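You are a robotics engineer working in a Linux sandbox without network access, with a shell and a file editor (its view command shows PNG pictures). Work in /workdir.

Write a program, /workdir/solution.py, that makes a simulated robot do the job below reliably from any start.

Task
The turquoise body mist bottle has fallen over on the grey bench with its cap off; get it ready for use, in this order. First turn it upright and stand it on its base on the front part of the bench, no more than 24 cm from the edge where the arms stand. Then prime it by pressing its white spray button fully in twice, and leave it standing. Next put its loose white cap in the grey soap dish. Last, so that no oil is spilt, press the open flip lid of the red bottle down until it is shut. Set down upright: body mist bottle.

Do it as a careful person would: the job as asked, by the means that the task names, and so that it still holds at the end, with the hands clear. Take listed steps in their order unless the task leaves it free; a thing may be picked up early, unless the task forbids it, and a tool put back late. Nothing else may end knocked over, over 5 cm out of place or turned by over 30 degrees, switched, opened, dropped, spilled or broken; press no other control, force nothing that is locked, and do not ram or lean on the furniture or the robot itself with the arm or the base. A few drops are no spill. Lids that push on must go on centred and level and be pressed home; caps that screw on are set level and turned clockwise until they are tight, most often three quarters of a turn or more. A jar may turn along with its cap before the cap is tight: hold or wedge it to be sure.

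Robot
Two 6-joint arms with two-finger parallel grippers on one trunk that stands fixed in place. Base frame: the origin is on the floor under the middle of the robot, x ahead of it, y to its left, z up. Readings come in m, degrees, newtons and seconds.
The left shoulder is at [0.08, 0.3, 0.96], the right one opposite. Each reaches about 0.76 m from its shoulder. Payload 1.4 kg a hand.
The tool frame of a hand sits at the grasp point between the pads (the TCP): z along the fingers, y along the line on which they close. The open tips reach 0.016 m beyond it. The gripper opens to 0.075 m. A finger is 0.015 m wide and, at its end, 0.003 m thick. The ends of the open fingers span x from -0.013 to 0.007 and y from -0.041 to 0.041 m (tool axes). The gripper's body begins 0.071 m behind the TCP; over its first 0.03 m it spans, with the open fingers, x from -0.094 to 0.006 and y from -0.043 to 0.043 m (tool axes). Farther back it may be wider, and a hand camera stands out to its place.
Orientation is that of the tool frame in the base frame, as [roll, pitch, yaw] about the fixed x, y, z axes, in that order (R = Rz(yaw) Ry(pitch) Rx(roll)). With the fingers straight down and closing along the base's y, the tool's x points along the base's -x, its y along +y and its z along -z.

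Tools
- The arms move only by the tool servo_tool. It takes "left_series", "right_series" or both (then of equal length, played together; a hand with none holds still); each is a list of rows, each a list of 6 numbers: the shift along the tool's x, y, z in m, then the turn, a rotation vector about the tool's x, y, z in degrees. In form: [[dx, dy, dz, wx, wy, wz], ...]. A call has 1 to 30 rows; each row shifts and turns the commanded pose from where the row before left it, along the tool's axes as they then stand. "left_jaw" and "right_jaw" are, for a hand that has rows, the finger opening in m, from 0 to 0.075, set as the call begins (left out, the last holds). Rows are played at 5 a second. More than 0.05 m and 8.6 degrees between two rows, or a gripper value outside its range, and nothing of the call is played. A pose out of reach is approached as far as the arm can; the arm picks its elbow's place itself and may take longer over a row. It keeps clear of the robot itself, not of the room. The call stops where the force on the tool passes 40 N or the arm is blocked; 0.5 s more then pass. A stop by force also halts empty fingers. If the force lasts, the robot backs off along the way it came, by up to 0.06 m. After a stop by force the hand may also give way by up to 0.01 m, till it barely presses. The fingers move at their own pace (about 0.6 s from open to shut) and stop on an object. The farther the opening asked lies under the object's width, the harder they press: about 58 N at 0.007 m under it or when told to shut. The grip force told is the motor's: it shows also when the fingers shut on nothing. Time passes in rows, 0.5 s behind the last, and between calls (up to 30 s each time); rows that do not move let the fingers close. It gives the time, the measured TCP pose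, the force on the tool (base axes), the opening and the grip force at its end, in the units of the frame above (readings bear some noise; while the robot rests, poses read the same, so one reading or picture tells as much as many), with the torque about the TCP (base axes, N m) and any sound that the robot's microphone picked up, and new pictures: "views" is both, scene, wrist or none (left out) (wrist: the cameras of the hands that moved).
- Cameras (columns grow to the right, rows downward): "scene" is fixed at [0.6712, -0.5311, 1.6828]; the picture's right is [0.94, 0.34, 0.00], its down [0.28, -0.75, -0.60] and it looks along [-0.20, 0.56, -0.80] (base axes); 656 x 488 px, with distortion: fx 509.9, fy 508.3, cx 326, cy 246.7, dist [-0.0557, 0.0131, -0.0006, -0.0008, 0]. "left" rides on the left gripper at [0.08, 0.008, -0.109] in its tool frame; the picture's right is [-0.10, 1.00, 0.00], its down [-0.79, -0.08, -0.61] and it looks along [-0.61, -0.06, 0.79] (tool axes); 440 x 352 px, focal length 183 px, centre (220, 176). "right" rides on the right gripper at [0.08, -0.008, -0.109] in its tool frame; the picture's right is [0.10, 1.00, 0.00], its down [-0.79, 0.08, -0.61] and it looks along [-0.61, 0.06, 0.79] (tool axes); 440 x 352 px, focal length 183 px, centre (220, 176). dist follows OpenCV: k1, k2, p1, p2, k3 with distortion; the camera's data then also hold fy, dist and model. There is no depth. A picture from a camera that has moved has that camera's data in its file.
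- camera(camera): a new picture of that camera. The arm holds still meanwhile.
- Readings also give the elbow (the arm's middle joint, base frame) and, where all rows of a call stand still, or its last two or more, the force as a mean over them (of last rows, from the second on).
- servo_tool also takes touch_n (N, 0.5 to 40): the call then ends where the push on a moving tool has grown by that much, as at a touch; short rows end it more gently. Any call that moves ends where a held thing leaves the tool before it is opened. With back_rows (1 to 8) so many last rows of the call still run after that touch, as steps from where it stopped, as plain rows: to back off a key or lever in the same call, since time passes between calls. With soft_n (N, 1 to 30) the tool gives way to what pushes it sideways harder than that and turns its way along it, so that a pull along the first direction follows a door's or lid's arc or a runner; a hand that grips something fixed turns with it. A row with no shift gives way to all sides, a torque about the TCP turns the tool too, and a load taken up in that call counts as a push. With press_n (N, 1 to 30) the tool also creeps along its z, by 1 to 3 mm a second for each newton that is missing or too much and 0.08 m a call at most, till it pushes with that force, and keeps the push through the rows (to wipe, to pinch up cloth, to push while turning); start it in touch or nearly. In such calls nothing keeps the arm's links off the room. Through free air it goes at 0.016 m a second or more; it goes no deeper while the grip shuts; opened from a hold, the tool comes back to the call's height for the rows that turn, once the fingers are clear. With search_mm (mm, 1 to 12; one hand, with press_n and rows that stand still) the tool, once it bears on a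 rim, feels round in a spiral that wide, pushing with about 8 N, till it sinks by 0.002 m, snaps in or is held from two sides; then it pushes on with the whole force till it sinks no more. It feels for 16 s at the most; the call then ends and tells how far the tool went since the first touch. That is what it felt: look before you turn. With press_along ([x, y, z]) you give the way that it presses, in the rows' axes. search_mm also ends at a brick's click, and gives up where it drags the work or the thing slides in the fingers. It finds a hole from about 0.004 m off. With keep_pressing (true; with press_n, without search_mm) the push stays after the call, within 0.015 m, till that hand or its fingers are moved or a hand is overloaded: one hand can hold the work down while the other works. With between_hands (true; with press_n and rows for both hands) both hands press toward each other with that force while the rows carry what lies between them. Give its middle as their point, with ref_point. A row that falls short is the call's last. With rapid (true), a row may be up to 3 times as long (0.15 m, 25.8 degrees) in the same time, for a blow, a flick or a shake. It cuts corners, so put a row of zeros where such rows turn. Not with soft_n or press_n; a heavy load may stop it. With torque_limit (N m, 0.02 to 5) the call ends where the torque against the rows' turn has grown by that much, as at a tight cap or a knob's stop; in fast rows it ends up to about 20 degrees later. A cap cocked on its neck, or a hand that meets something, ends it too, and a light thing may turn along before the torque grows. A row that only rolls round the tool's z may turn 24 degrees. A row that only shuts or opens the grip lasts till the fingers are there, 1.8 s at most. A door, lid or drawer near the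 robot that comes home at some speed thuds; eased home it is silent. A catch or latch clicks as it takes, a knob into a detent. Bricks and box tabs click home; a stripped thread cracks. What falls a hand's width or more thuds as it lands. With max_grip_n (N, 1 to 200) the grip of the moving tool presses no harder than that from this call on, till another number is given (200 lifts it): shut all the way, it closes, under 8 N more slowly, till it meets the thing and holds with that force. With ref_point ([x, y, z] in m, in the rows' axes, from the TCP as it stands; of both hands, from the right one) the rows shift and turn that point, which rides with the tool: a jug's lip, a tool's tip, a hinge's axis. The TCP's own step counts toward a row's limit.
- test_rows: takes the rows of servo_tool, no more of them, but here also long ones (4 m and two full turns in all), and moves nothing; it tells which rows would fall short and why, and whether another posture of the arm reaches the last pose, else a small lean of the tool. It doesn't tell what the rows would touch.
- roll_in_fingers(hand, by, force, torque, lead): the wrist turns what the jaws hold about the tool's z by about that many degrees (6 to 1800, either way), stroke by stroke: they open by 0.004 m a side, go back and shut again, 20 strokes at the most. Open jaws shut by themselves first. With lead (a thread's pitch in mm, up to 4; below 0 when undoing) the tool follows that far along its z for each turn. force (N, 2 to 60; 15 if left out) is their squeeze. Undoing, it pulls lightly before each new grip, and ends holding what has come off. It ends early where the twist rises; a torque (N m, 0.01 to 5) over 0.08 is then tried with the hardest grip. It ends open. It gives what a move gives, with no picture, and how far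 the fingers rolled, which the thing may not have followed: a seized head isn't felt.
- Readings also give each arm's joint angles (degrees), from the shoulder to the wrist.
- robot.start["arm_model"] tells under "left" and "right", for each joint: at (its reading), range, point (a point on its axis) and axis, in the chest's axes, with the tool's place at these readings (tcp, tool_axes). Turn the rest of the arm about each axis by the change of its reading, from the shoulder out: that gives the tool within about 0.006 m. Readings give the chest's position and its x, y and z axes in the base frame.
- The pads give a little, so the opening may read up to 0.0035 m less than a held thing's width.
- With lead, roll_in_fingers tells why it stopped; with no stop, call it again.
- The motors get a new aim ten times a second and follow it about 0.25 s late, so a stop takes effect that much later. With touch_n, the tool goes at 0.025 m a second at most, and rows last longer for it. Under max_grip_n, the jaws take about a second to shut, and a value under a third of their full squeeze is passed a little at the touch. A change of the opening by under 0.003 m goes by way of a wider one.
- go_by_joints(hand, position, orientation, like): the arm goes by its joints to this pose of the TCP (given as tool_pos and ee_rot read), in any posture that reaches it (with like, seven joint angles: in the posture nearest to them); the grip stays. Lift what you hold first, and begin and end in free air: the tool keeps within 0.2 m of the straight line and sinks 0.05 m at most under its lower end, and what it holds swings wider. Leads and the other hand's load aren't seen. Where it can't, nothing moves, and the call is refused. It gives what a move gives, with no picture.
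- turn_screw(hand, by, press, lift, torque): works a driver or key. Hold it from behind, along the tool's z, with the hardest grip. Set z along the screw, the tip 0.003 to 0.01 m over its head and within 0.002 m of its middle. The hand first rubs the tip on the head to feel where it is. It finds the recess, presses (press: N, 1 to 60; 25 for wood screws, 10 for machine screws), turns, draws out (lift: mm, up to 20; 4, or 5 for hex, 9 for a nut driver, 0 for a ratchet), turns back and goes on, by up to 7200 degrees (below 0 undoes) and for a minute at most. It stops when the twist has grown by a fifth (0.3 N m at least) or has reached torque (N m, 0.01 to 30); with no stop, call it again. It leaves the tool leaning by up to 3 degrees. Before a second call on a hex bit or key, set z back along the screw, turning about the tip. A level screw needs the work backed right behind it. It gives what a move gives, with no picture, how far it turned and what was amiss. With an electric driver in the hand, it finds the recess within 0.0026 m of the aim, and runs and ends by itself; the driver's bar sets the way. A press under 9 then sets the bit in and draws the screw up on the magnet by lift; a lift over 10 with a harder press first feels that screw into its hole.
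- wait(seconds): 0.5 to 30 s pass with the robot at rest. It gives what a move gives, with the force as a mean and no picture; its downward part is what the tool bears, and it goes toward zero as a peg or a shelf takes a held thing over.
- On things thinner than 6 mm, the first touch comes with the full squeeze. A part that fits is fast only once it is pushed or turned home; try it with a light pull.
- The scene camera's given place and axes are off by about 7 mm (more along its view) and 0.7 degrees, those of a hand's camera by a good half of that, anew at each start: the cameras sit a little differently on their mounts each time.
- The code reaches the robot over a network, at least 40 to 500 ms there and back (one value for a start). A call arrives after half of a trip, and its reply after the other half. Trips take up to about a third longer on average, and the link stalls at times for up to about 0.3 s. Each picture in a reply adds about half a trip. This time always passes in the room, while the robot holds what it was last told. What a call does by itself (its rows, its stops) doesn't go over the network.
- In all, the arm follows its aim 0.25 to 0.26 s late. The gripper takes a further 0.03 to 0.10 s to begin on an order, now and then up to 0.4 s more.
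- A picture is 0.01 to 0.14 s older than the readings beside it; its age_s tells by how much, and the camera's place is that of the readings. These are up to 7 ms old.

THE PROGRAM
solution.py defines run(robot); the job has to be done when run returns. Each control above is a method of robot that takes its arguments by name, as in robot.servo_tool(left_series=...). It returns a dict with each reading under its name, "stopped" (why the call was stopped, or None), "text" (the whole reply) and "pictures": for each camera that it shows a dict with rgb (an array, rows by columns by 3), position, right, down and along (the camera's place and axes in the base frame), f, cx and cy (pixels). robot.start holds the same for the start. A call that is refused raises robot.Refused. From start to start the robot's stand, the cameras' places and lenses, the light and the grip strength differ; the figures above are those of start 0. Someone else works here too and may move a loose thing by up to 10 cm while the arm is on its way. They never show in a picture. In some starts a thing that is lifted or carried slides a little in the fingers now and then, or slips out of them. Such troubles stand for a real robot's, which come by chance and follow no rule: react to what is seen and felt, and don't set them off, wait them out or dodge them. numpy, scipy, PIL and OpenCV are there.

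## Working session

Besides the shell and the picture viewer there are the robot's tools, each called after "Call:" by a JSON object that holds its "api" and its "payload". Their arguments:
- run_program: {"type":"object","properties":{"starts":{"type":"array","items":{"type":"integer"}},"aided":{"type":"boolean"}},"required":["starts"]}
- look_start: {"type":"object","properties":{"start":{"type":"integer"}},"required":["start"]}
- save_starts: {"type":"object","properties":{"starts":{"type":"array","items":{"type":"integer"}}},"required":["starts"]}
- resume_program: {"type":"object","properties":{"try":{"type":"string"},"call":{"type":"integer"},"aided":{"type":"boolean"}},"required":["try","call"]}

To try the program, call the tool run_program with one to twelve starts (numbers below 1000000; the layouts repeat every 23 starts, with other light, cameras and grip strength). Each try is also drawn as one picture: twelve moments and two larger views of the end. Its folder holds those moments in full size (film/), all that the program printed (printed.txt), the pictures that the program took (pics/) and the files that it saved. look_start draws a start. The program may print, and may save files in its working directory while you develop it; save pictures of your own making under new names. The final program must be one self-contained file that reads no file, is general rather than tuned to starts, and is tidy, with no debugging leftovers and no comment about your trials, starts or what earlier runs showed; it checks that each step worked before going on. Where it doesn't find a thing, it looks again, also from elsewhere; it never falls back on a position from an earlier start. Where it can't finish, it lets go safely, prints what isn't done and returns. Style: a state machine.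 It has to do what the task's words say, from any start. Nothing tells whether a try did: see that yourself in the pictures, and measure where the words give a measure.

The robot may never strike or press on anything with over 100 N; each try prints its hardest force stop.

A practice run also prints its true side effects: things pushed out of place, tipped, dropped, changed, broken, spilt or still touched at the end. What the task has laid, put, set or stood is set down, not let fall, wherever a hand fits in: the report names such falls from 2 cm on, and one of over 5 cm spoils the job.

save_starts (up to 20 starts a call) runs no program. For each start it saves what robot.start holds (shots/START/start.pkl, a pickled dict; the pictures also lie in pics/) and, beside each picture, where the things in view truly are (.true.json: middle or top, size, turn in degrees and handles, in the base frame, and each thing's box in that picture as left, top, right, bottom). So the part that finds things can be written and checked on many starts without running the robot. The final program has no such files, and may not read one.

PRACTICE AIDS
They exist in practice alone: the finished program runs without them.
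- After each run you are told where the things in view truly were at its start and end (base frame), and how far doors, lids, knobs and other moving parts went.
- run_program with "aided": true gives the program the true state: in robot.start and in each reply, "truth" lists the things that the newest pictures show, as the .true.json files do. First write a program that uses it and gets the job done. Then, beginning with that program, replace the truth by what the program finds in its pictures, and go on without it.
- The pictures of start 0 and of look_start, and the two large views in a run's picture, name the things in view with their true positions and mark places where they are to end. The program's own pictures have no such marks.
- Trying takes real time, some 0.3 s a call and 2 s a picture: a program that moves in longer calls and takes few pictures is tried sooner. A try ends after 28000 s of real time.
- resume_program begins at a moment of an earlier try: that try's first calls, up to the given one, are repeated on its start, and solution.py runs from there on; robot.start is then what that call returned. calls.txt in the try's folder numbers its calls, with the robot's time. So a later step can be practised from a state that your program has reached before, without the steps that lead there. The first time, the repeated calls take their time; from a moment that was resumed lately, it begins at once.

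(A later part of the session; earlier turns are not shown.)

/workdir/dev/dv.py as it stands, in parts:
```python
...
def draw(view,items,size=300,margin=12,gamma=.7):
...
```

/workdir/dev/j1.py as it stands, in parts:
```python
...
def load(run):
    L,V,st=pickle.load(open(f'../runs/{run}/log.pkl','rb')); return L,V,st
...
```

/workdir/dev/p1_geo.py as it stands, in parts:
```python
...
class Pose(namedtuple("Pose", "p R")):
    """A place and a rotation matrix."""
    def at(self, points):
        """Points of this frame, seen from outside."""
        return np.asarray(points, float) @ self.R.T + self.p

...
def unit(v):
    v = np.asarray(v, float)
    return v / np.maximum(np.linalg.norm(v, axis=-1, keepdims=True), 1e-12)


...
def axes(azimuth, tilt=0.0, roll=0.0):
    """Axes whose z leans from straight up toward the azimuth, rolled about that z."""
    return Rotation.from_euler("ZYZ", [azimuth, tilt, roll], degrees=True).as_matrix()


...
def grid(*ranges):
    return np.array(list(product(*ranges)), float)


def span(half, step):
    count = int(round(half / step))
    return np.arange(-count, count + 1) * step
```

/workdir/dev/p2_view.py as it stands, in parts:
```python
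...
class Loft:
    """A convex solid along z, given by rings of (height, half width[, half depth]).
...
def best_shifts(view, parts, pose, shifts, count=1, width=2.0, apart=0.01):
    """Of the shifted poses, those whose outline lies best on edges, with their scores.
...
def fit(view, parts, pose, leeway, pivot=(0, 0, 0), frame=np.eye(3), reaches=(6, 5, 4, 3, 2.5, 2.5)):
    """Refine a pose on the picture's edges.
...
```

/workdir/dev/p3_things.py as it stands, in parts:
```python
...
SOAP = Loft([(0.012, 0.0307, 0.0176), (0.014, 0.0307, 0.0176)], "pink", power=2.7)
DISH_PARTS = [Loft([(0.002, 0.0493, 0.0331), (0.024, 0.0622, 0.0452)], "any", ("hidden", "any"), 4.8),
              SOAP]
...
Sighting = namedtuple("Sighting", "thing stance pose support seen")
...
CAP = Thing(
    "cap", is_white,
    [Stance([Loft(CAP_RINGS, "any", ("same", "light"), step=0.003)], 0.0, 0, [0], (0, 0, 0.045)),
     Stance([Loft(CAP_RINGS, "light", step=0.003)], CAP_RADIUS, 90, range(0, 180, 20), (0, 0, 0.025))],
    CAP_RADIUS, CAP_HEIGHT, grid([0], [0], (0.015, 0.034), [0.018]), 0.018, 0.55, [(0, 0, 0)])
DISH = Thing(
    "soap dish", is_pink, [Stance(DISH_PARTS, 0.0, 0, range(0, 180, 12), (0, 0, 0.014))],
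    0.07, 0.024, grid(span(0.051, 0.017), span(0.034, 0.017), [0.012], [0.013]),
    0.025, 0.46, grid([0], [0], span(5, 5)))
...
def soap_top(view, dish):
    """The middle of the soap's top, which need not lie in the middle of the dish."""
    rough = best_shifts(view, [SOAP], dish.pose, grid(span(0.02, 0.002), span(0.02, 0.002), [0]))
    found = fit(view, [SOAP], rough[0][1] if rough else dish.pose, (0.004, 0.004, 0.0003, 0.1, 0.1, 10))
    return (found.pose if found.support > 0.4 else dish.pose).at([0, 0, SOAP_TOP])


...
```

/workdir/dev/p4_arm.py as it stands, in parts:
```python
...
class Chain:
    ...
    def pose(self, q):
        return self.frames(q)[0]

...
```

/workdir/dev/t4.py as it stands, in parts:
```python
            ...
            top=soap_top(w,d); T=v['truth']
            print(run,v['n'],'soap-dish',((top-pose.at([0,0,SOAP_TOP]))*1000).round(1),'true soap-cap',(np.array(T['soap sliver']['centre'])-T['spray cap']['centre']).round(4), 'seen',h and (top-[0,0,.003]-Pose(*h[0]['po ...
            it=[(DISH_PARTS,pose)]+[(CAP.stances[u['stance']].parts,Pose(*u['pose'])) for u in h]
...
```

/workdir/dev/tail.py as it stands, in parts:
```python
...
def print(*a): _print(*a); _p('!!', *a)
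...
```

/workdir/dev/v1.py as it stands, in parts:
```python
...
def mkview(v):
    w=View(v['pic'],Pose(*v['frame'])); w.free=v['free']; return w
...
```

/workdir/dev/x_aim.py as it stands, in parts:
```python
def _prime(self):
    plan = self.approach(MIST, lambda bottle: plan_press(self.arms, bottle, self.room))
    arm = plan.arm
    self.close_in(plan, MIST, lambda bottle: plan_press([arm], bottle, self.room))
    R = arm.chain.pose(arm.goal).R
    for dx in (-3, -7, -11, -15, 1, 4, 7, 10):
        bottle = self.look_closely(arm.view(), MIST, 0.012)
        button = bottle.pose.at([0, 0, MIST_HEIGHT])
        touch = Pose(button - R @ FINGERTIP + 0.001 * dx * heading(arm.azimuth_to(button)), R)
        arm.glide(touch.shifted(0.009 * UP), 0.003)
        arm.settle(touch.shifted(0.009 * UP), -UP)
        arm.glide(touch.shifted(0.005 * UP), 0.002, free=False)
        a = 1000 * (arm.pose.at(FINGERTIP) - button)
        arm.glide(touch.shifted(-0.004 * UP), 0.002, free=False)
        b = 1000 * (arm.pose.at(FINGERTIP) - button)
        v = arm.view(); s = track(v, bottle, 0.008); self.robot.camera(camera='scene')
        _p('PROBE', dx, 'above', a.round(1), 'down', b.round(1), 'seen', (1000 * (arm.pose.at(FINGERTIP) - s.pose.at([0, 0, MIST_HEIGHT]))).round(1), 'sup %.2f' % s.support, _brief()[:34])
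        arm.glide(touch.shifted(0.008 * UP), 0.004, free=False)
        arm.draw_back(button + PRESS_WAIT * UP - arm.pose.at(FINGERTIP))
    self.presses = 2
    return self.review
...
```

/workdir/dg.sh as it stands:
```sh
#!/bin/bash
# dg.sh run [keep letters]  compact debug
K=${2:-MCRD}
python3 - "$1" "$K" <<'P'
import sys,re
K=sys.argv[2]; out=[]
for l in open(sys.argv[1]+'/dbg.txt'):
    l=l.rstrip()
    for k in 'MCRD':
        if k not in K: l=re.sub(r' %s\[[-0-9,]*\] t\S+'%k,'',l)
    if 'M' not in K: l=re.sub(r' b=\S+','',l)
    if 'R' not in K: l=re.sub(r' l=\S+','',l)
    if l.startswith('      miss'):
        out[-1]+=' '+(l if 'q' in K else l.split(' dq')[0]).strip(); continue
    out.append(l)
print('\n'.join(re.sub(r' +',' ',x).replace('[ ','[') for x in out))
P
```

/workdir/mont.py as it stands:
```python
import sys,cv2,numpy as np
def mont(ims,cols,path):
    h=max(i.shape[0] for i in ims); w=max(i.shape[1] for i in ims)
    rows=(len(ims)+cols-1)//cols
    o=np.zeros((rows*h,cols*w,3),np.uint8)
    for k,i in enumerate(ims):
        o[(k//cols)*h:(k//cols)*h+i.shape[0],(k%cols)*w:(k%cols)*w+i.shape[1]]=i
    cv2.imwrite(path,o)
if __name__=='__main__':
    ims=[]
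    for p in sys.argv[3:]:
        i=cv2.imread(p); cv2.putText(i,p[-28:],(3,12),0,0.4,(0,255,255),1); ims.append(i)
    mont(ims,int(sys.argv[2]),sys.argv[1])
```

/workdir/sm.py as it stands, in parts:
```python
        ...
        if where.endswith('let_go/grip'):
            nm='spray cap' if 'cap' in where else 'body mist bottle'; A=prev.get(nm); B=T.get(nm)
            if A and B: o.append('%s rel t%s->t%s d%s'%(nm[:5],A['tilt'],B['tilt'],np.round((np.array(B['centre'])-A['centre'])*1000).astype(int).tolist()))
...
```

```bash
cd /workdir; python3 sm.py 022; ./dg.sh runs/022_start12 CDq | grep -n -A40 'pick_cap/take/approach/travel' | cut -c1-260 | head -70
```

```text
022_start10 body  rel t2->t0 d[0, 3, -1]; spray rel t1->t10 d[2, -4, 0] | cap-dish [7, -6, 28] | btn 0.2 2.6c 5.0 | 0.4 2.4c 5.0 | mt 1 | lid 60 58 40 -0c -0 -0 rt 0 | minsup 0.49
022_start11 body  rel t1->t0 d[2, 0, 0]; spray rel t3->t3 d[1, 1, 0] | cap-dish [5, 2, 28] | btn 0.2 2.9c 5.0 | 0.5 2.5c 5.0 | mt 0 | lid 60 58 47 -0c -0 -0 rt 0 | minsup 0.17
022_start12 body  rel t1->t0 d[1, 0, 0]; spray rel t1->t23 d[5, -12, -2] | cap-dish [28, -27, 22] | btn -0.0 2.2 3.8c 5.0 | 0.6 2.4c 5.0 | mt 0 | lid 59 58 58 26 -0c -0 rt 1 | minsup 0.53
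022_start13 body  rel t4->t0 d[1, 5, -1]; spray rel t3->t6 d[6, -1, -2] | cap-dish [15, -4, 27] | btn 0.0 3.2c 5.0 | 0.2 2.8c 5.0 | mt 1 | lid 60 54 44 -0c -0 -0 rt 0 | minsup 0.41
022_start8 body  rel t2->t0 d[1, -2, -1]; spray rel t1->t6 d[3, -2, 0] | cap-dish [9, -5, 28] | btn 0.6 3.1c 5.0 | 0.6 2.9c 5.0 | mt 1 | lid 60 58 56 34 11 -0c -0 rt 4 | minsup 0.50
022_start9 body  rel t5->t0 d[5, 4, -1]; spray rel t2->t11 d[6, -5, -2] | cap-dish [13, -7, 27] | btn 0.4 3.7c 5.0 | -0.0 2.9c 5.0 | mt 1 | lid 54 53 53 35 20 -0c -0 rt 5 | minsup 0.49
67: 58 t137 pick_cap/take/approach/travel r n19 [509.4 -142.7 942.7] g64.0 | C[570,-160,874] t0 D[670,-250,862] t0 miss [1. -1.2 1.8] dq [-0.15 -0.11 -0.14 0.02 0.07 -0.15] bias [-0.06 -0.03 0.09 -0.1 -0.07 -0.06]
68- track cap st0 sup0.83 seen1.00 p[570. -158. 853.] tilt2.1 az0 err[-0. 2.5 3.1]
69- 60 t141 pick_cap/take/close_in/glide r n10 [539.5 -150.1 911.5] g64.0 | C[570,-160,874] t0 D[670,-250,862] t0 miss [-0.3 -0.6 -0.1] dq [-0.13 0. -0.15 0.39 -0.25 0.1 ] bias [0.01 -0.03 0.17 -0.31 0.07 -0.12]
70- track cap st0 sup0.83 seen1.00 p[571. -162. 853.] tilt2.1 az0 err[0.6 -0.8 3.6]
71- 62 t144 pick_cap/take/close_in/glide r n10 [569.5 -160.7 886.4] g64.0 | C[570,-160,874] t0 D[670,-250,862] t0 miss [-0.9 -0.2 0.3] dq [-0.05 -0.07 -0.21 0.67 -0.2 0.15] bias [0.04 0.01 0.29 -0.68 0.18 -0.2 ]
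72- 63 t148 pick_cap/take/grip r n6 [574. -159.2 889.2] g32.3 | C[571,-157,875] t0 D[670,-250,862] t0
73- 64 t150 pick_cap/take/glide r n8 [573.4 -159.7 908.8] g32.3 | C[570,-158,893] t0 D[670,-250,862] t0 miss [-0.6 -0.5 -5.4] dq [-0.03 0.36 0.6 -0.77 -0.12 -0.44] bias [0.04 -0.19 -0.04 -0.26 0.25 0.05]
74- 65 t154 place_cap/carry r n15 [667.9 -249.3 937. ] g32.3 | C[664,-247,921] t2 D[670,-250,862] t0 miss [0. -0.7 0.7] dq [-0.12 -0.33 0.58 -0.54 -0.2 -0.09] bias [0.04 -0.01 -0.36 0.04 0.25 0.05]
75- track soap dish st0 sup0.53 seen0.96 p[673. -254. 852.] tilt0.9 az3 err[2.6 -4. 1.8]
76- held cap st0 sup0.82 seen0.60 p[664. -250. 901.] tilt3.2 az0 err[1.7 -2.5 4. ]
77- slid [5.8 -0.7 -1.8] swung 4.5
78- 67 t158 place_cap/lower_onto/glide r n9 [680. -253.1 917.5] g32.3 | C[676,-250,902] t2 D[670,-250,862] t0 miss [0.1 0.2 2.8] dq [0.08 0.18 -1.04 1.05 0.28 0.23] bias [-0. -0.11 0.21 -0.54 0.1 -0.08]
79- 68 t161 place_cap/lower_onto/settle r n12 [680. -254.4 914.1] g32.3 | C[676,-254,898] t2 D[670,-250,862] t0 miss [0.1 -1.1 -0.6] dq [-0.12 0.1 -0.09 0.05 -0.14 -0.26] bias [0.06 -0.16 0.26 -0.57 0.17 0.06]
80- 69 t163 place_cap/lower_onto/lower/glide r n5 [680.8 -256.4 910.3] g32.3 | C[677,-254,894] t2 D[670,-250,862] t0 miss [0.8 -2. -0.3] dq [-0.25 -0.07 0.34 -0.55 -0.26 -0.17] bias [0.06 -0.16 0.26 -0.57 0.17 0.06]
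81- 70 t165 place_cap/lower_onto/lower/glide r n5 [681.1 -254.3 909.7] g32.3 | C[678,-254,894] t2 D[670,-250,862] t0 miss [1.1 0.1 2.6] dq [-0.04 -0.09 -0.23 -0.04 -0.15 -0.12] bias [0.06 -0.16 0.26 -0.57 0.17 0.06]
82- 71 t166 place_cap/lower_onto/lower/glide r n5 [680.9 -254.5 906.9] g32.3 | C[677,-254,891] t2 D[670,-250,862] t0 miss [0.9 -0.1 3.3] dq [-0.03 -0.15 -0.29 0.1 -0.04 -0.11] bias [0.06 -0.16 0.26 -0.57 0.17 0.06]
83- 72 t168 place_cap/lower_onto/lower/glide r n5 [682.3 -253.8 905.7] g32.3 | C[679,-254,890] t1 D[670,-250,862] t0 miss [2.3 0.6 5.6] dq [-0.01 -0.33 -0.18 -0.39 -0.15 -0.12] bias [0.06 -0.16 0.26 -0.57 0.17 0.06]
84- 73 t170 place_cap/lower_onto/lower/glide r n5 [684.8 -254. 905.9] g32.3 | C[682,-254,890] t1 D[670,-250,862] t0 miss [4.8 0.4 9.3] dq [0.03 -0.37 -0.45 -0.83 0.22 0.07] bias [0.06 -0.16 0.26 -0.57 0.17 0.06]
85- 74 t172 place_cap/let_go/grip r n6 [681.7 -254.5 898.2] g64.3 | C[687,-266,888] t23 D[670,-250,862] t0
86- 75 t175 place_cap/let_go/draw_back r n13 [638.6 -243.1 943.4] g64.3 | C[698,-277,884] t57 D[670,-250,862] t0 miss [1.6 -0.9 -2.9] dq [-0.19 0.31 0.21 -0.71 -0.25 -0.05] bias [0.16 -0.34 0.15 -0.18 0.31 0.09]
87- 76 t180 review/park/travel r n21 [338.7 -329.6 930.6] g64.3 | C[698,-277,884] t57 D[670,-250,862] t0 miss [-1.3 0.4 0.6] dq [0.28 -0.44 0.35 -0.06 0.4 0.08] bias [0.01 -0.09 -0.05 -0.15 0.09 0.04]
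88- search body mist bottle st0 sup0.79 seen1.00 p[548. 274. 848.] tilt0.7 az-0 err[6.7 -1.7 -2.5]
89- search red bottle st2 sup0.78 seen1.00 p[675. -59. 850.] tilt0.2 az-1 err[4.6 1. -1. ]
90- search soap dish st0 sup0.54 seen1.00 p[680. -248. 850.] tilt0.1 az3 err[9.8 2. -0.3]
91- search cap st1 sup0.61 seen1.00 p[720. -285. 866.] tilt89.9 az130 err[6.4 10.4 -17.7]
92- 78 t188 shut_lid/approach/travel l n30 [551.7 54.5 1088.1] g6.1 | C[698,-277,884] t57 D[670,-250,862] t0
93- 79 t192 shut_lid/approach/travel l n12 [620.7 -18.7 1078.6] g6.1 | C[698,-277,884] t57 D[670,-250,862] t0 miss [-3.1 -0.3 -0.8] dq [0.05 -0.53 0.74 0.08 -0.36 0.31] bias [0.09 -0.27 0.72 -0.69 0.1 -0.09]
94- track red bottle st2 sup0.64 seen0.56 p[677. -59. 846.] tilt1.3 az4 err[7.8 -0.6 -4.6]
95- search red bottle st2 sup0.19 seen0.69 p[825. -138. 851.] tilt1.6 az6 err[155.2 -76.1 0.6]
96- 81 t196 shut_lid/close_in/glide l n6 [632.3 -24.6 1075.2] g6.1 | C[698,-277,884] t57 D[670,-250,862] t0 miss [-1.2 0.3 0.3] dq [-0.02 -0.38 0.72 -0.55 -0.12 0.29] bias [0.1 -0.07 0.32 -0.38 0.17 -0.09]
97- 82 t198 shut_lid/close_in/glide l n8 [656.1 -38.2 1072.1] g6.1 | C[698,-277,884] t57 D[670,-250,862] t0 miss [-0.3 0.1 1.9] dq [-0.05 -0.29 0.43 -0.55 -0.15 0.29] bias [0.13 0.09 0.08 -0.08 0.26 -0.09]
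98- track red bottle st2 sup0.70 seen0.54 p[672. -57. 846.] tilt1.4 az3 err[3.6 1.6 -4.1]
99- 84 t201 shut_lid/close_in/glide l n7 [676.7 -50.3 1066.9] g6.1 | C[698,-277,884] t57 D[670,-250,862] t0 miss [1.1 -0.5 0.9] dq [-0.06 0.76 -1.79 1.23 -0.2 0.08] bias [0.16 -0.33 1.07 -0.76 0.37 -0.13]
100- track red bottle st2 sup0.64 seen0.54 p[673. -53. 847.] tilt1.8 az2 err[4.3 5. -3.5]
101- opening 60 corner [675.4 -46.9 1042.6]
102- hinge [674.5 -41.1 1011.4]
103- 86 t204 shut_lid/glide l n7 [675.8 -48.2 1053.6] g6.1 | C[698,-277,884] t57 D[670,-250,862] t0 miss [0. -1.1 -6.1] dq [0.08 0.53 -0.21 0.39 0.04 0.07] bias [0.09 -0.8 1.26 -1.11 0.33 -0.2 ]
104- 87 t207 shut_lid/settle l n12 [676.6 -47.4 1057.9] g6.1 | C[698,-277,884] t57 D[670,-250,862] t0 miss [0.8 -0.3 -1.8] dq [-0.03 0.21 0.12 -0.43 0.01 0.29] bias [0.1 -0.92 1.2 -0.87 0.32 -0.35]
105- 88 t210 shut_lid/settle l n12 [676.5 -46.4 1058.9] g6.1 | C[698,-277,884] t57 D[670,-250,862] t0 miss [0.7 0.7 -0.8] dq [0.04 0.06 0.07 -0.14 0.43 -0.28] bias [0.08 -0.95 1.16 -0.79 0.08 -0.2 ]
106- 89 t212 shut_lid/glide l n10 [675.5 -46.1 1053.2] g6.1 | C[698,-277,884] t57 D[670,-250,862] t0 miss [-0.3 1. 4.5] dq [-0.14 -0.6 0.69 -0.79 -0.37 -0.11] bias [0.08 -0.95 1.16 -0.79 0.08 -0.2 ]
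107- 90 t215 shut_lid/trace l n9 [675. -58.4 1050.8] g6.1 | C[698,-277,884] t57 D[670,-250,862] t0 miss [-1.2 1.4 7.4] dq [-0.01 -0.91 0.53 -0.22 0.15 0.02] bias [0.08 -0.95 1.16 -0.79 0.08 -0.2 ]
```

View /workdir/runs/022_start12/film.png

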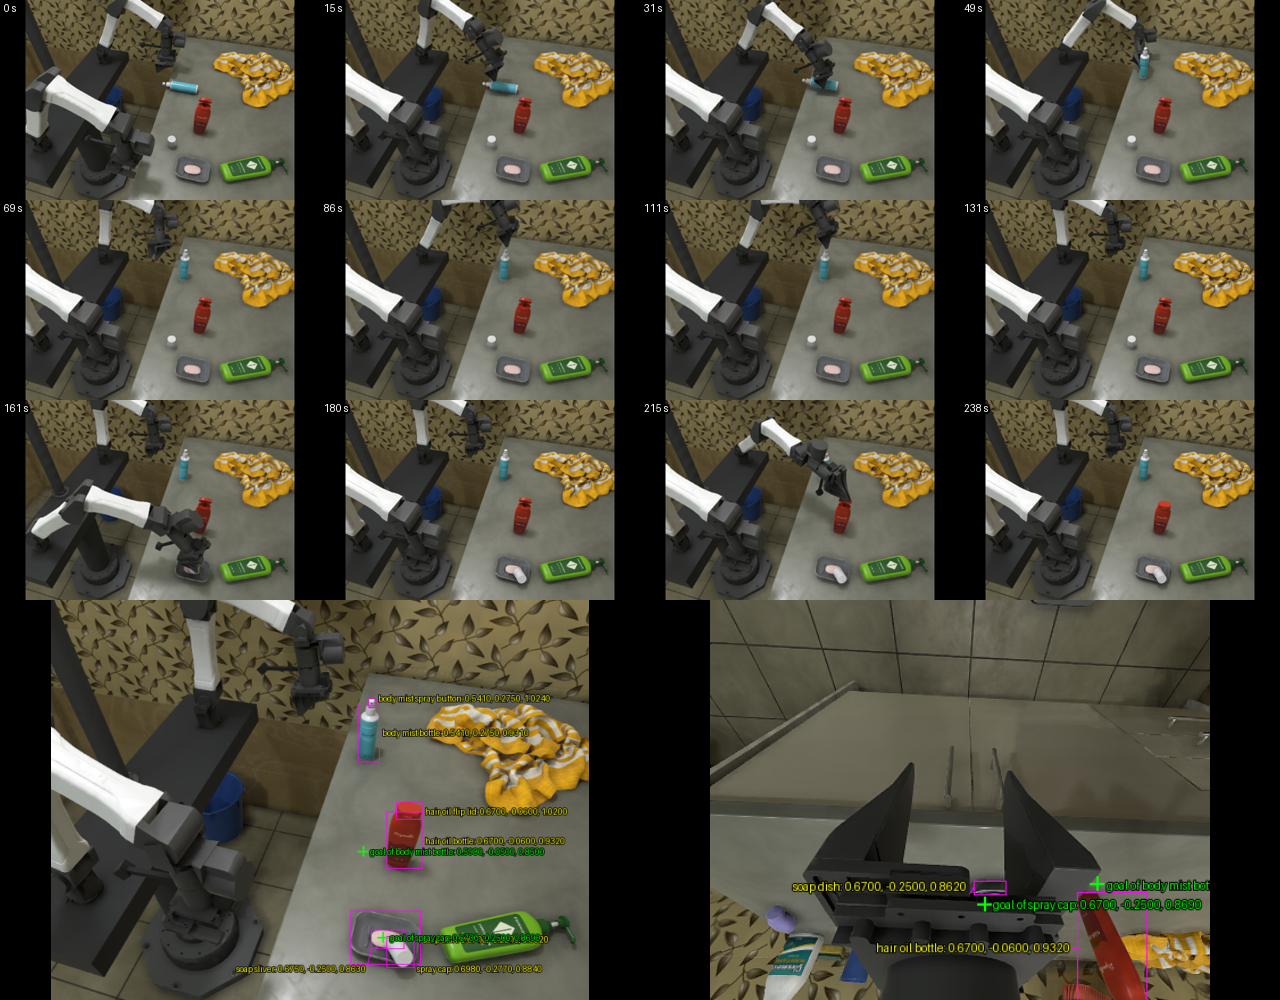

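```bash
cd /workdir/dev; cat dv.py; cat v1.py; cat t3.py | head -40
```

```text
import pickle,json,glob,sys,os
sys.path.append('/workdir')
from mont import mont
for f in sorted(glob.glob('/workdir/dev/p[0-9]_*.py')): exec(compile(open(f).read(),f,'exec'))
np.set_printoptions(precision=4,suppress=True,linewidth=170)
def shot(s):
    T={}
    for c in ['scene','left','right']:
        for t in json.load(open(f'/workdir/shots/{s}/pics/000_{c}.true.json'))['things']: T.setdefault(t['name'],t)
    return pickle.load(open(f'/workdir/shots/{s}/start.pkl','rb')),T
def draw(view,items,size=300,margin=12,gamma=.7):
    L=[(outline(view,parts,pose),pose) for parts,pose in items]
    px=np.concatenate([view.project(p.at(l.points)) for l,p in L]); ok=view.sees(px)
    q=px[ok] if ok.any() else px
    c=(q.min(0)+q.max(0))/2; h=np.ptp(q,axis=0).max()/2+margin; k=size/2/h
    M=np.array([[k,0,size/2-k*c[0]],[0,k,size/2-k*c[1]]])
    im=cv2.warpAffine((255*np.clip(view.rgb[...,::-1]/255,0,1)**gamma).astype(np.uint8),M,(size,size),flags=cv2.INTER_CUBIC)
    for u,o in zip(px,ok): cv2.circle(im,tuple(int(a) for a in np.round((u-c)*k+size/2)),1,(0,255,0) if o else (255,0,255),-1)
    return im
def true_pose(T,n):
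    t=T[n]; c=np.array(t['centre'])
    if n=='body mist bottle':
        R=axes(180,90) if t['tilt']>45 else np.eye(3); return Pose(c-R[:,2]*.081,R)
    return Pose(np.r_[c[:2],t['foot_top_z'][0]],axes(t['yaw']))
from dv import *
TH={t.name:t for t in (MIST,CAP,DISH,OIL)}
def mkview(v):
    w=View(v['pic'],Pose(*v['frame'])); w.free=v['free']; return w
def views(run): return pickle.load(open(f'../runs/{run}/log.pkl','rb'))[1]
if __name__=='__main__':
    ims=[]
    for a in sys.argv[2:]:
        run,sel=a.split(':')
        for v in views(run):
            if (str(v['n']) in sel.split(',') or sel in v['thing']) and v['pic']['rgb'].shape[1]==440:
                th=TH[v['thing']]; im=draw(mkview(v),[(th.stances[v['stance']].parts,Pose(*v['pose']))],size=int(sys.argv[1]),margin=25)
                cv2.putText(im,'%s %d %s %.2f'%(run[:3]+run[9:],v['n'],v['tag'],v['sup']),(3,14),0,.5,(0,255,255)); ims.append(im)
    mont(ims,min(len(ims),1700//int(sys.argv[1])),'../tmp/a.png')
from dv import *
for run in sys.argv[1:]:
    L,V,st,*_=pickle.load(open(f'../runs/{run}/log.pkl','rb')); print(run)
    def P(r,s): return Pose(np.array(r[s+'_tool_pos']),Rotation.from_euler('xyz',r[s+'_ee_rot'],degrees=True).as_matrix())
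    C={s:P(st,s) for s in ('left','right')}; ch={s:Chain(st,s) for s in C}; t=0
    for n,where,name,k,r,T in L:
        if name!='servo_tool': continue
        s='left' if 'left_series' in k else 'right'
        for row in k[s+'_series']: C[s]=C[s]@Pose(np.array(row[:3]),rot(np.radians(row[3:])))
        m=P(r,s)
        if 'press_button' in where or ('prime/approach' in where):
            print(n,where[-12:],'lag mm',((C[s].p-m.p)*1000).round(0),'deg %.1f'%np.degrees(norm(rotvec(C[s].R@m.R.T))),'dq',np.degrees(ch[s].angles(C[s])-ch[s].angles(m)).round(1),'q',np.degrees(ch[s].angles(m)).round(0),'F',r[s+'_contact_force'],T['body mist spray button']['now'],'STOP' if r['stopped'] else '')
        if r['stopped']: C[s]=m
```

```bash
cd /workdir/dev; cat > t12.py <<'E'
from v1 import *
ims=[]
for d in sorted(glob.glob('../runs/02[0-9]_*')):
    L,V,st,P=pickle.load(open(d+'/log.pkl','rb'))
    vs=[v for v in V if v['tag']=='track' and v['thing']==DISH.name]
    if not vs: continue
    v=vs[-1]; h=[x for x in V if x['tag']=='held' and x['thing']==CAP.name][-1]
    w=mkview(v); dish=Sighting(DISH,DISH.stances[0],Pose(*v['pose']),0,0)
    top=soap_top(w,dish); T=v['truth']; S=T['soap sliver']; C=T['spray cap']
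    cap=Pose(*h['pose'])
    ce=cap.at([0,0,.0245])-C['centre']
    rough = best_shifts(w, [SOAP], dish.pose, grid(span(0.02, 0.002), span(0.02, 0.002), [0]))
    found = fit(w, [SOAP], rough[0][1] if rough else dish.pose, (0.004, 0.004, 0.0003, 0.1, 0.1, 10))
    seq=[(np.array(T2['spray cap']['centre'])-T2['soap dish']['centre'])*1000 for n,where,name,k,r,T2 in L if 'place_cap/lower_onto' in where]
    print(d[8:],'soap err',((top-S['centre'])*1000).round(1),'sup %.2f'%found.support,'cap err',(ce*1000).round(1),'capR z',cap.R[:,2].round(3),'dishR z',dish.pose.R[:,2].round(3),'true cap tilt',C['tilt'],'\n    ',[x.round().astype(int).tolist() for x in seq])
    ims.append(draw(w,[(DISH_PARTS[:1],dish.pose),([SOAP],found.pose),(CAP.stances[0].parts,cap)],size=420,margin=15))
print(S)
mont(ims,4,'../tmp/a.png')
E
python3 t12.py
```

```text
020_start3 soap err [4.8 2.8 1.7] sup 0.65 cap err [1.1 1.9 1.7] capR z [-0.036 -0.017  0.999] dishR z [ 0.012 -0.049  0.999] true cap tilt 1 
     [[4, -2, 39], [3, -1, 37], [3, -2, 33], [3, -2, 28], [4, -2, 29], [6, -1, 29]]
020_start4 soap err [ 7.  -5.5 -7.3] sup 0.45 cap err [ 6.8 -1.9 -7.5] capR z [0.038 0.073 0.997] dishR z [0.015 0.045 0.999] true cap tilt 2 
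     [[4, 1, 43], [2, -2, 34], [3, -1, 35], [3, -2, 30], [3, -1, 29], [4, -1, 28], [6, -1, 28]]
020_start7 soap err [13.3  5.6  7.6] sup 0.50 cap err [2.8 1.6 7.8] capR z [-0.012 -0.06   0.998] dishR z [-0.021 -0.028  0.999] true cap tilt 1 
     [[6, 0, 38], [6, 1, 33], [5, 1, 32], [6, 1, 35], [7, 0, 32], [7, 0, 32], [6, -1, 28], [8, 0, 28]]
022_start10 soap err [ 4.5 -0.8 -1.7] sup 0.47 cap err [ 3.8  0.8 -1.8] capR z [0.009 0.013 1.   ] dishR z [-0.012  0.004  1.   ] true cap tilt 0 
     [[2, -3, 37], [2, -3, 37], [1, -3, 29], [3, -3, 28], [3, -3, 28], [5, -2, 28]]
022_start11 soap err [ 6.   1.2 17.6] sup 0.70 cap err [ 0.2  2.9 15. ] capR z [-0.109  0.041  0.993] dishR z [-0.05   0.06   0.997] true cap tilt 2 
     [[-1, 2, 43], [0, -1, 39], [-1, 1, 35], [0, 1, 32], [-1, 0, 28], [2, 1, 28], [4, 1, 28]]
022_start12 soap err [ 4.6 -4.5  4.7] sup 0.68 cap err [ 1.7 -2.5  4. ] capR z [0.053 0.017 0.998] dishR z [-0.011  0.01   1.   ] true cap tilt 2 
     [[6, 0, 40], [6, -4, 36], [7, -4, 32], [8, -4, 32], [7, -4, 29], [9, -4, 28], [12, -4, 28]]
022_start13 soap err [10.2 -2.3  7.4] sup 0.44 cap err [ 3.1 -5.7  6.5] capR z [-0.038 -0.059  0.998] dishR z [-0.002 -0.021  1.   ] true cap tilt 3 
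     [[4, -1, 34], [8, -5, 38], [8, -4, 36], [7, -4, 34], [7, -4, 31], [7, -4, 28], [9, -3, 29]]
022_start8 soap err [ 1.8  2.8 11.5] sup 0.66 cap err [ 1.3 -0.2  7.6] capR z [ 0.016 -0.049  0.999] dishR z [-0.002 -0.013  1.   ] true cap tilt 2 
     [[2, 0, 42], [1, -3, 35], [2, -4, 39], [2, -4, 38], [2, -4, 33], [2, -4, 32], [3, -3, 28], [6, -3, 28]]
022_start9 soap err [ 5.9 -2.8 12.9] sup 0.67 cap err [-0.  -2.4 10.8] capR z [-0.062  0.03   0.998] dishR z [-0.021 -0.028  0.999] true cap tilt 2 
     [[3, 3, 39], [2, -3, 38], [3, -2, 35], [3, -2, 32], [4, -2, 28], [6, -2, 28], [7, -2, 29]]
{'name': 'soap sliver', 'centre': [0.67, -0.25, 0.863], 'size': [0.062, 0.034, 0.006], 'yaw': -174.0, 'tilt': 0, 'foot_top_z': [0.859, 0.866]}
```

View /workdir/tmp/a.png

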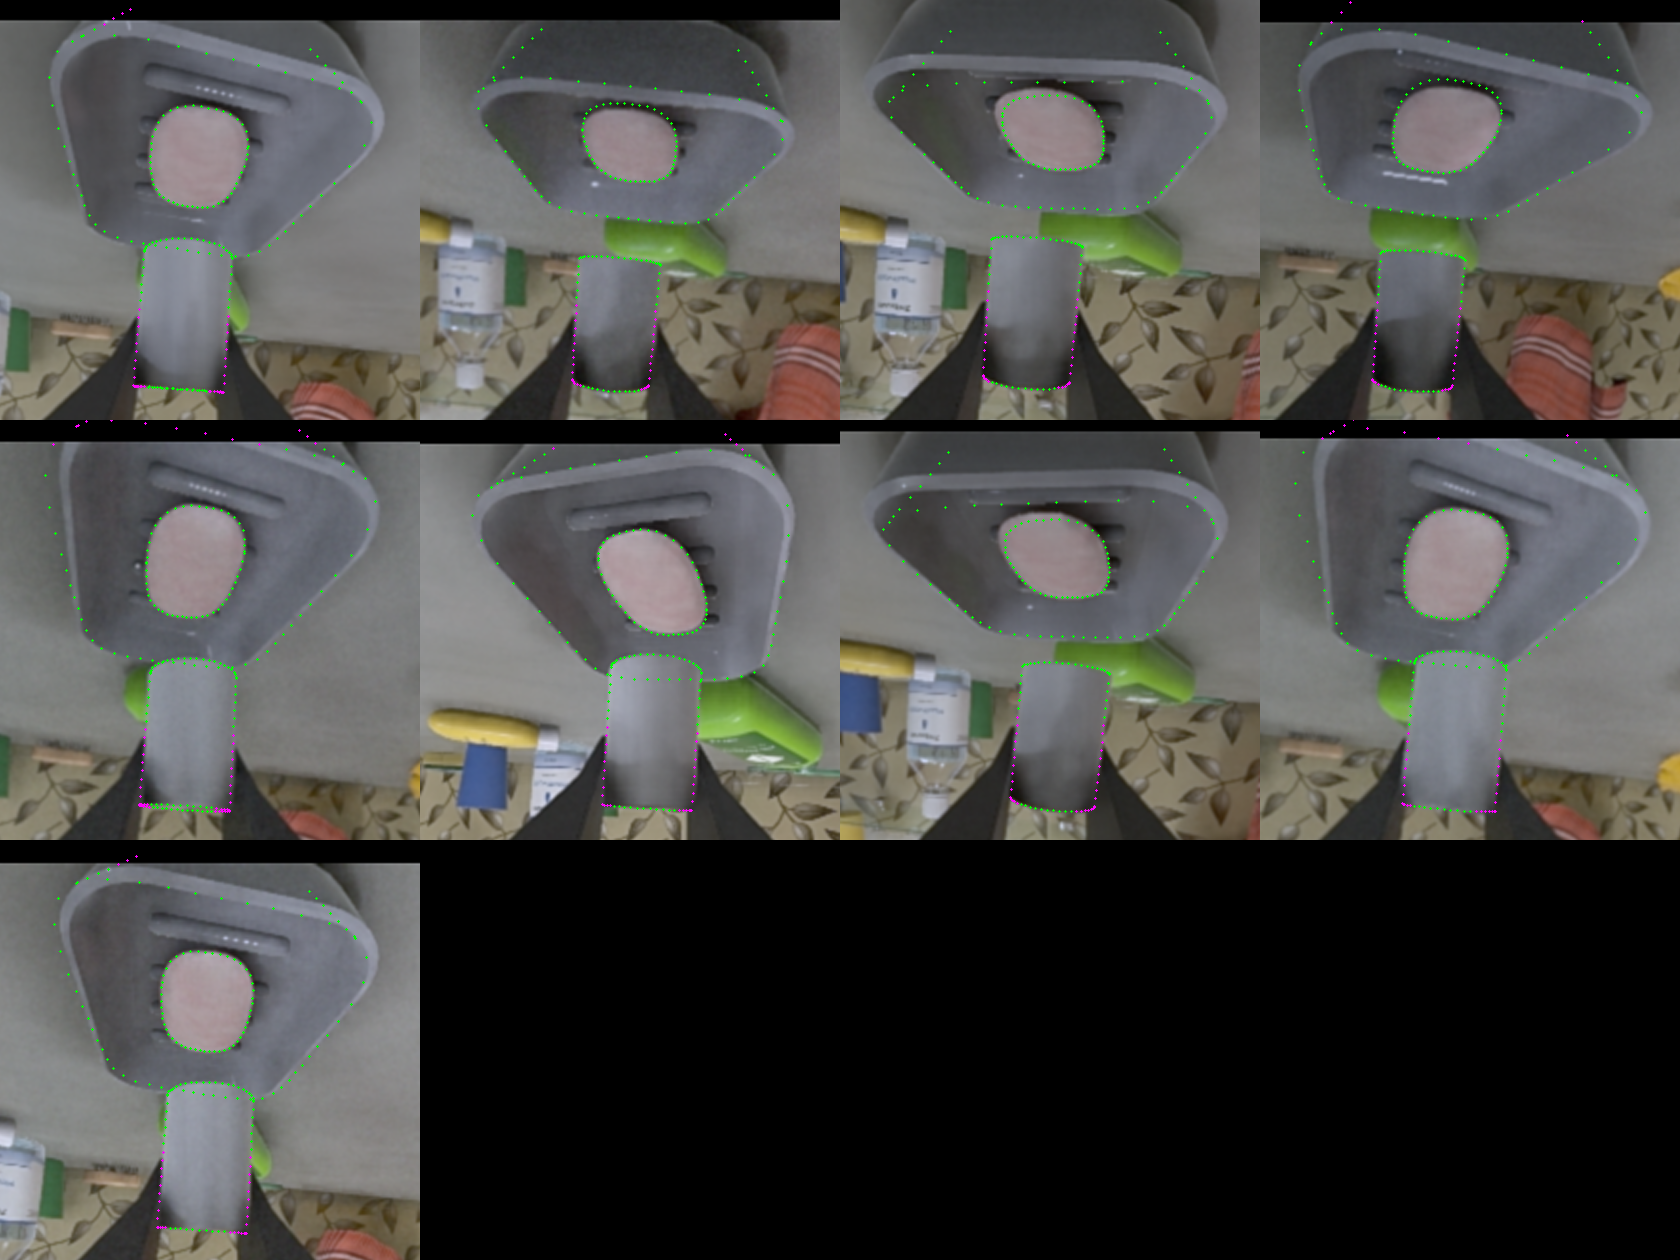

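```bash
cd /workdir/dev; cat > t13.py <<'E'
from v1 import *
from scipy.optimize import minimize
class Rim:
    kind='light'
    def __init__(s,z,a,b,w,pw):
        o=Loft([(z-.001,a,b),(z,a,b)],'light',power=pw); i=Loft([(z-.001,a-w,b-w),(z,a-w,b-w)],'light',power=pw)
        s.g=[(o.mesh[-1],o.round[-1],unit(o.mesh[-1]*[1,1,0]),'light'),(i.mesh[-1],i.round[-1],-unit(i.mesh[-1]*[1,1,0]),'light')]
        s.corners=o.corners; s.middle=o.middle
    def edges(s,eye): return s.g
    def hides(s,o,e): return False
def parts(x):
    z,a,b,w,pw,sa,sb,sp=x
    return [Rim(z/1e3,a/1e3,b/1e3,w/1e3,pw),Loft([(0.012,sa/1e3,sb/1e3),(0.0135,sa/1e3,sb/1e3)],'pink',power=sp,pose=Pose(np.zeros(3),axes(6)))]
D=[]
for d in sorted(glob.glob('../runs/02[0-9]_*')):
    L,V,st,P=pickle.load(open(d+'/log.pkl','rb'))
    vs=[v for v in V if v['tag']=='track' and v['thing']==DISH.name]
    if not vs: continue
    v=vs[-1]; h=[x for x in V if x['tag']=='held' and x['thing']==CAP.name][-1]
    T=v['truth']; ce=Pose(*h['pose']).at([0,0,.0245])-T['spray cap']['centre']
    p0=Pose(np.r_[T['soap dish']['centre'][:2],.85]+ce,np.eye(3))
    D.append([mkview(v),p0,ce,T])
x=np.array([24,62.5,45,3,4.8,31,17,2.7])
lee=(0.015,0.015,0.012,3,3,10)
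for d in D:
    w,p0=d[:2]; P=parts(x)
    c=best_shifts(w,P,p0,grid(span(.012,.002),span(.012,.002),span(.012,.002)),6,1.5,.004)
    d[1]=max((fit(w,P,p,lee,reaches=(4,3,2.5,2,2)) for _,p in c),key=lambda f:f.support).pose
def ev(x,upd=False):
    P=parts(x); s=[]
    for d in D:
        f=fit(d[0],P,d[1],lee,reaches=(2.5,2)); s.append(f.support)
        if upd: d[1]=f.pose
    return s
print(np.round(ev(x,True),2))
for it in range(4):
    for k,st in enumerate([1,.6,.6,.4,.3,.5,.3,.15]):
        if k in (5,): continue
        best=np.mean(ev(x))
        for sg in (1,-1):
            while True:
                y=x.copy(); y[k]+=sg*st; s=np.mean(ev(y))
                if s>best+1e-4: x,best=y,s; ev(x,True)
                else: break
    print(x,np.round(ev(x,True),2))
for d in D: print(((d[1].p-np.r_[d[3]['soap dish']['centre'][:2],.85]-d[2])*1000).round(1),d[1].R[:,2].round(3))
print(D[0][3]['soap dish'])
mont([draw(d[0],[(parts(x),d[1])],size=420,margin=15) for d in D],4,'../tmp/a.png')
E
time python3 t13.py
```

```text
[0.49 0.48 0.48 0.47 0.45 0.51 0.49 0.49 0.53]
[24.   62.5  45.    2.6   4.8  31.   17.3   2.55] [0.52 0.48 0.49 0.49 0.53 0.53 0.49 0.49 0.54]
[24.   62.5  44.4   2.2   5.1  31.   17.3   2.55] [0.53 0.48 0.49 0.49 0.55 0.54 0.49 0.51 0.55]
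[24.   62.5  44.4   2.2   5.1  31.   17.3   2.55] [0.53 0.49 0.49 0.49 0.56 0.54 0.49 0.51 0.55]
[24.   62.5  44.4   2.2   5.1  31.   17.3   2.55] [0.53 0.49 0.49 0.49 0.56 0.54 0.49 0.51 0.56]
[-0.   0.8 -0.5] [ 0.007 -0.018  1.   ]
[-4.7 -4.1  0.2] [0.041 0.052 0.998]
[-0.6  5.   0.2] [-0.042 -0.065  0.997]
[-2.4 -2.8 -0.2] [0.016 0.032 0.999]
[ 7.1 -2.4 -0.4] [-0.068  0.027  0.997]
[-0.8 -1.9 -0.3] [0.009 0.042 0.999]
[ 1.4  3.5 -0.3] [-0.027 -0.038  0.999]
[0.5 3.5 1.2] [-0.016 -0.056  0.998]
[ 4.6 -0.8  0.5] [-0.047  0.022  0.999]
{'name': 'soap dish', 'centre': [0.67, -0.25, 0.862], 'size': [0.125, 0.09, 0.024], 'yaw': -180.0, 'tilt': 0, 'foot_top_z': [0.85, 0.874]}
real	0m4.134s
user	0m4.181s
sys	0m0.140s
```

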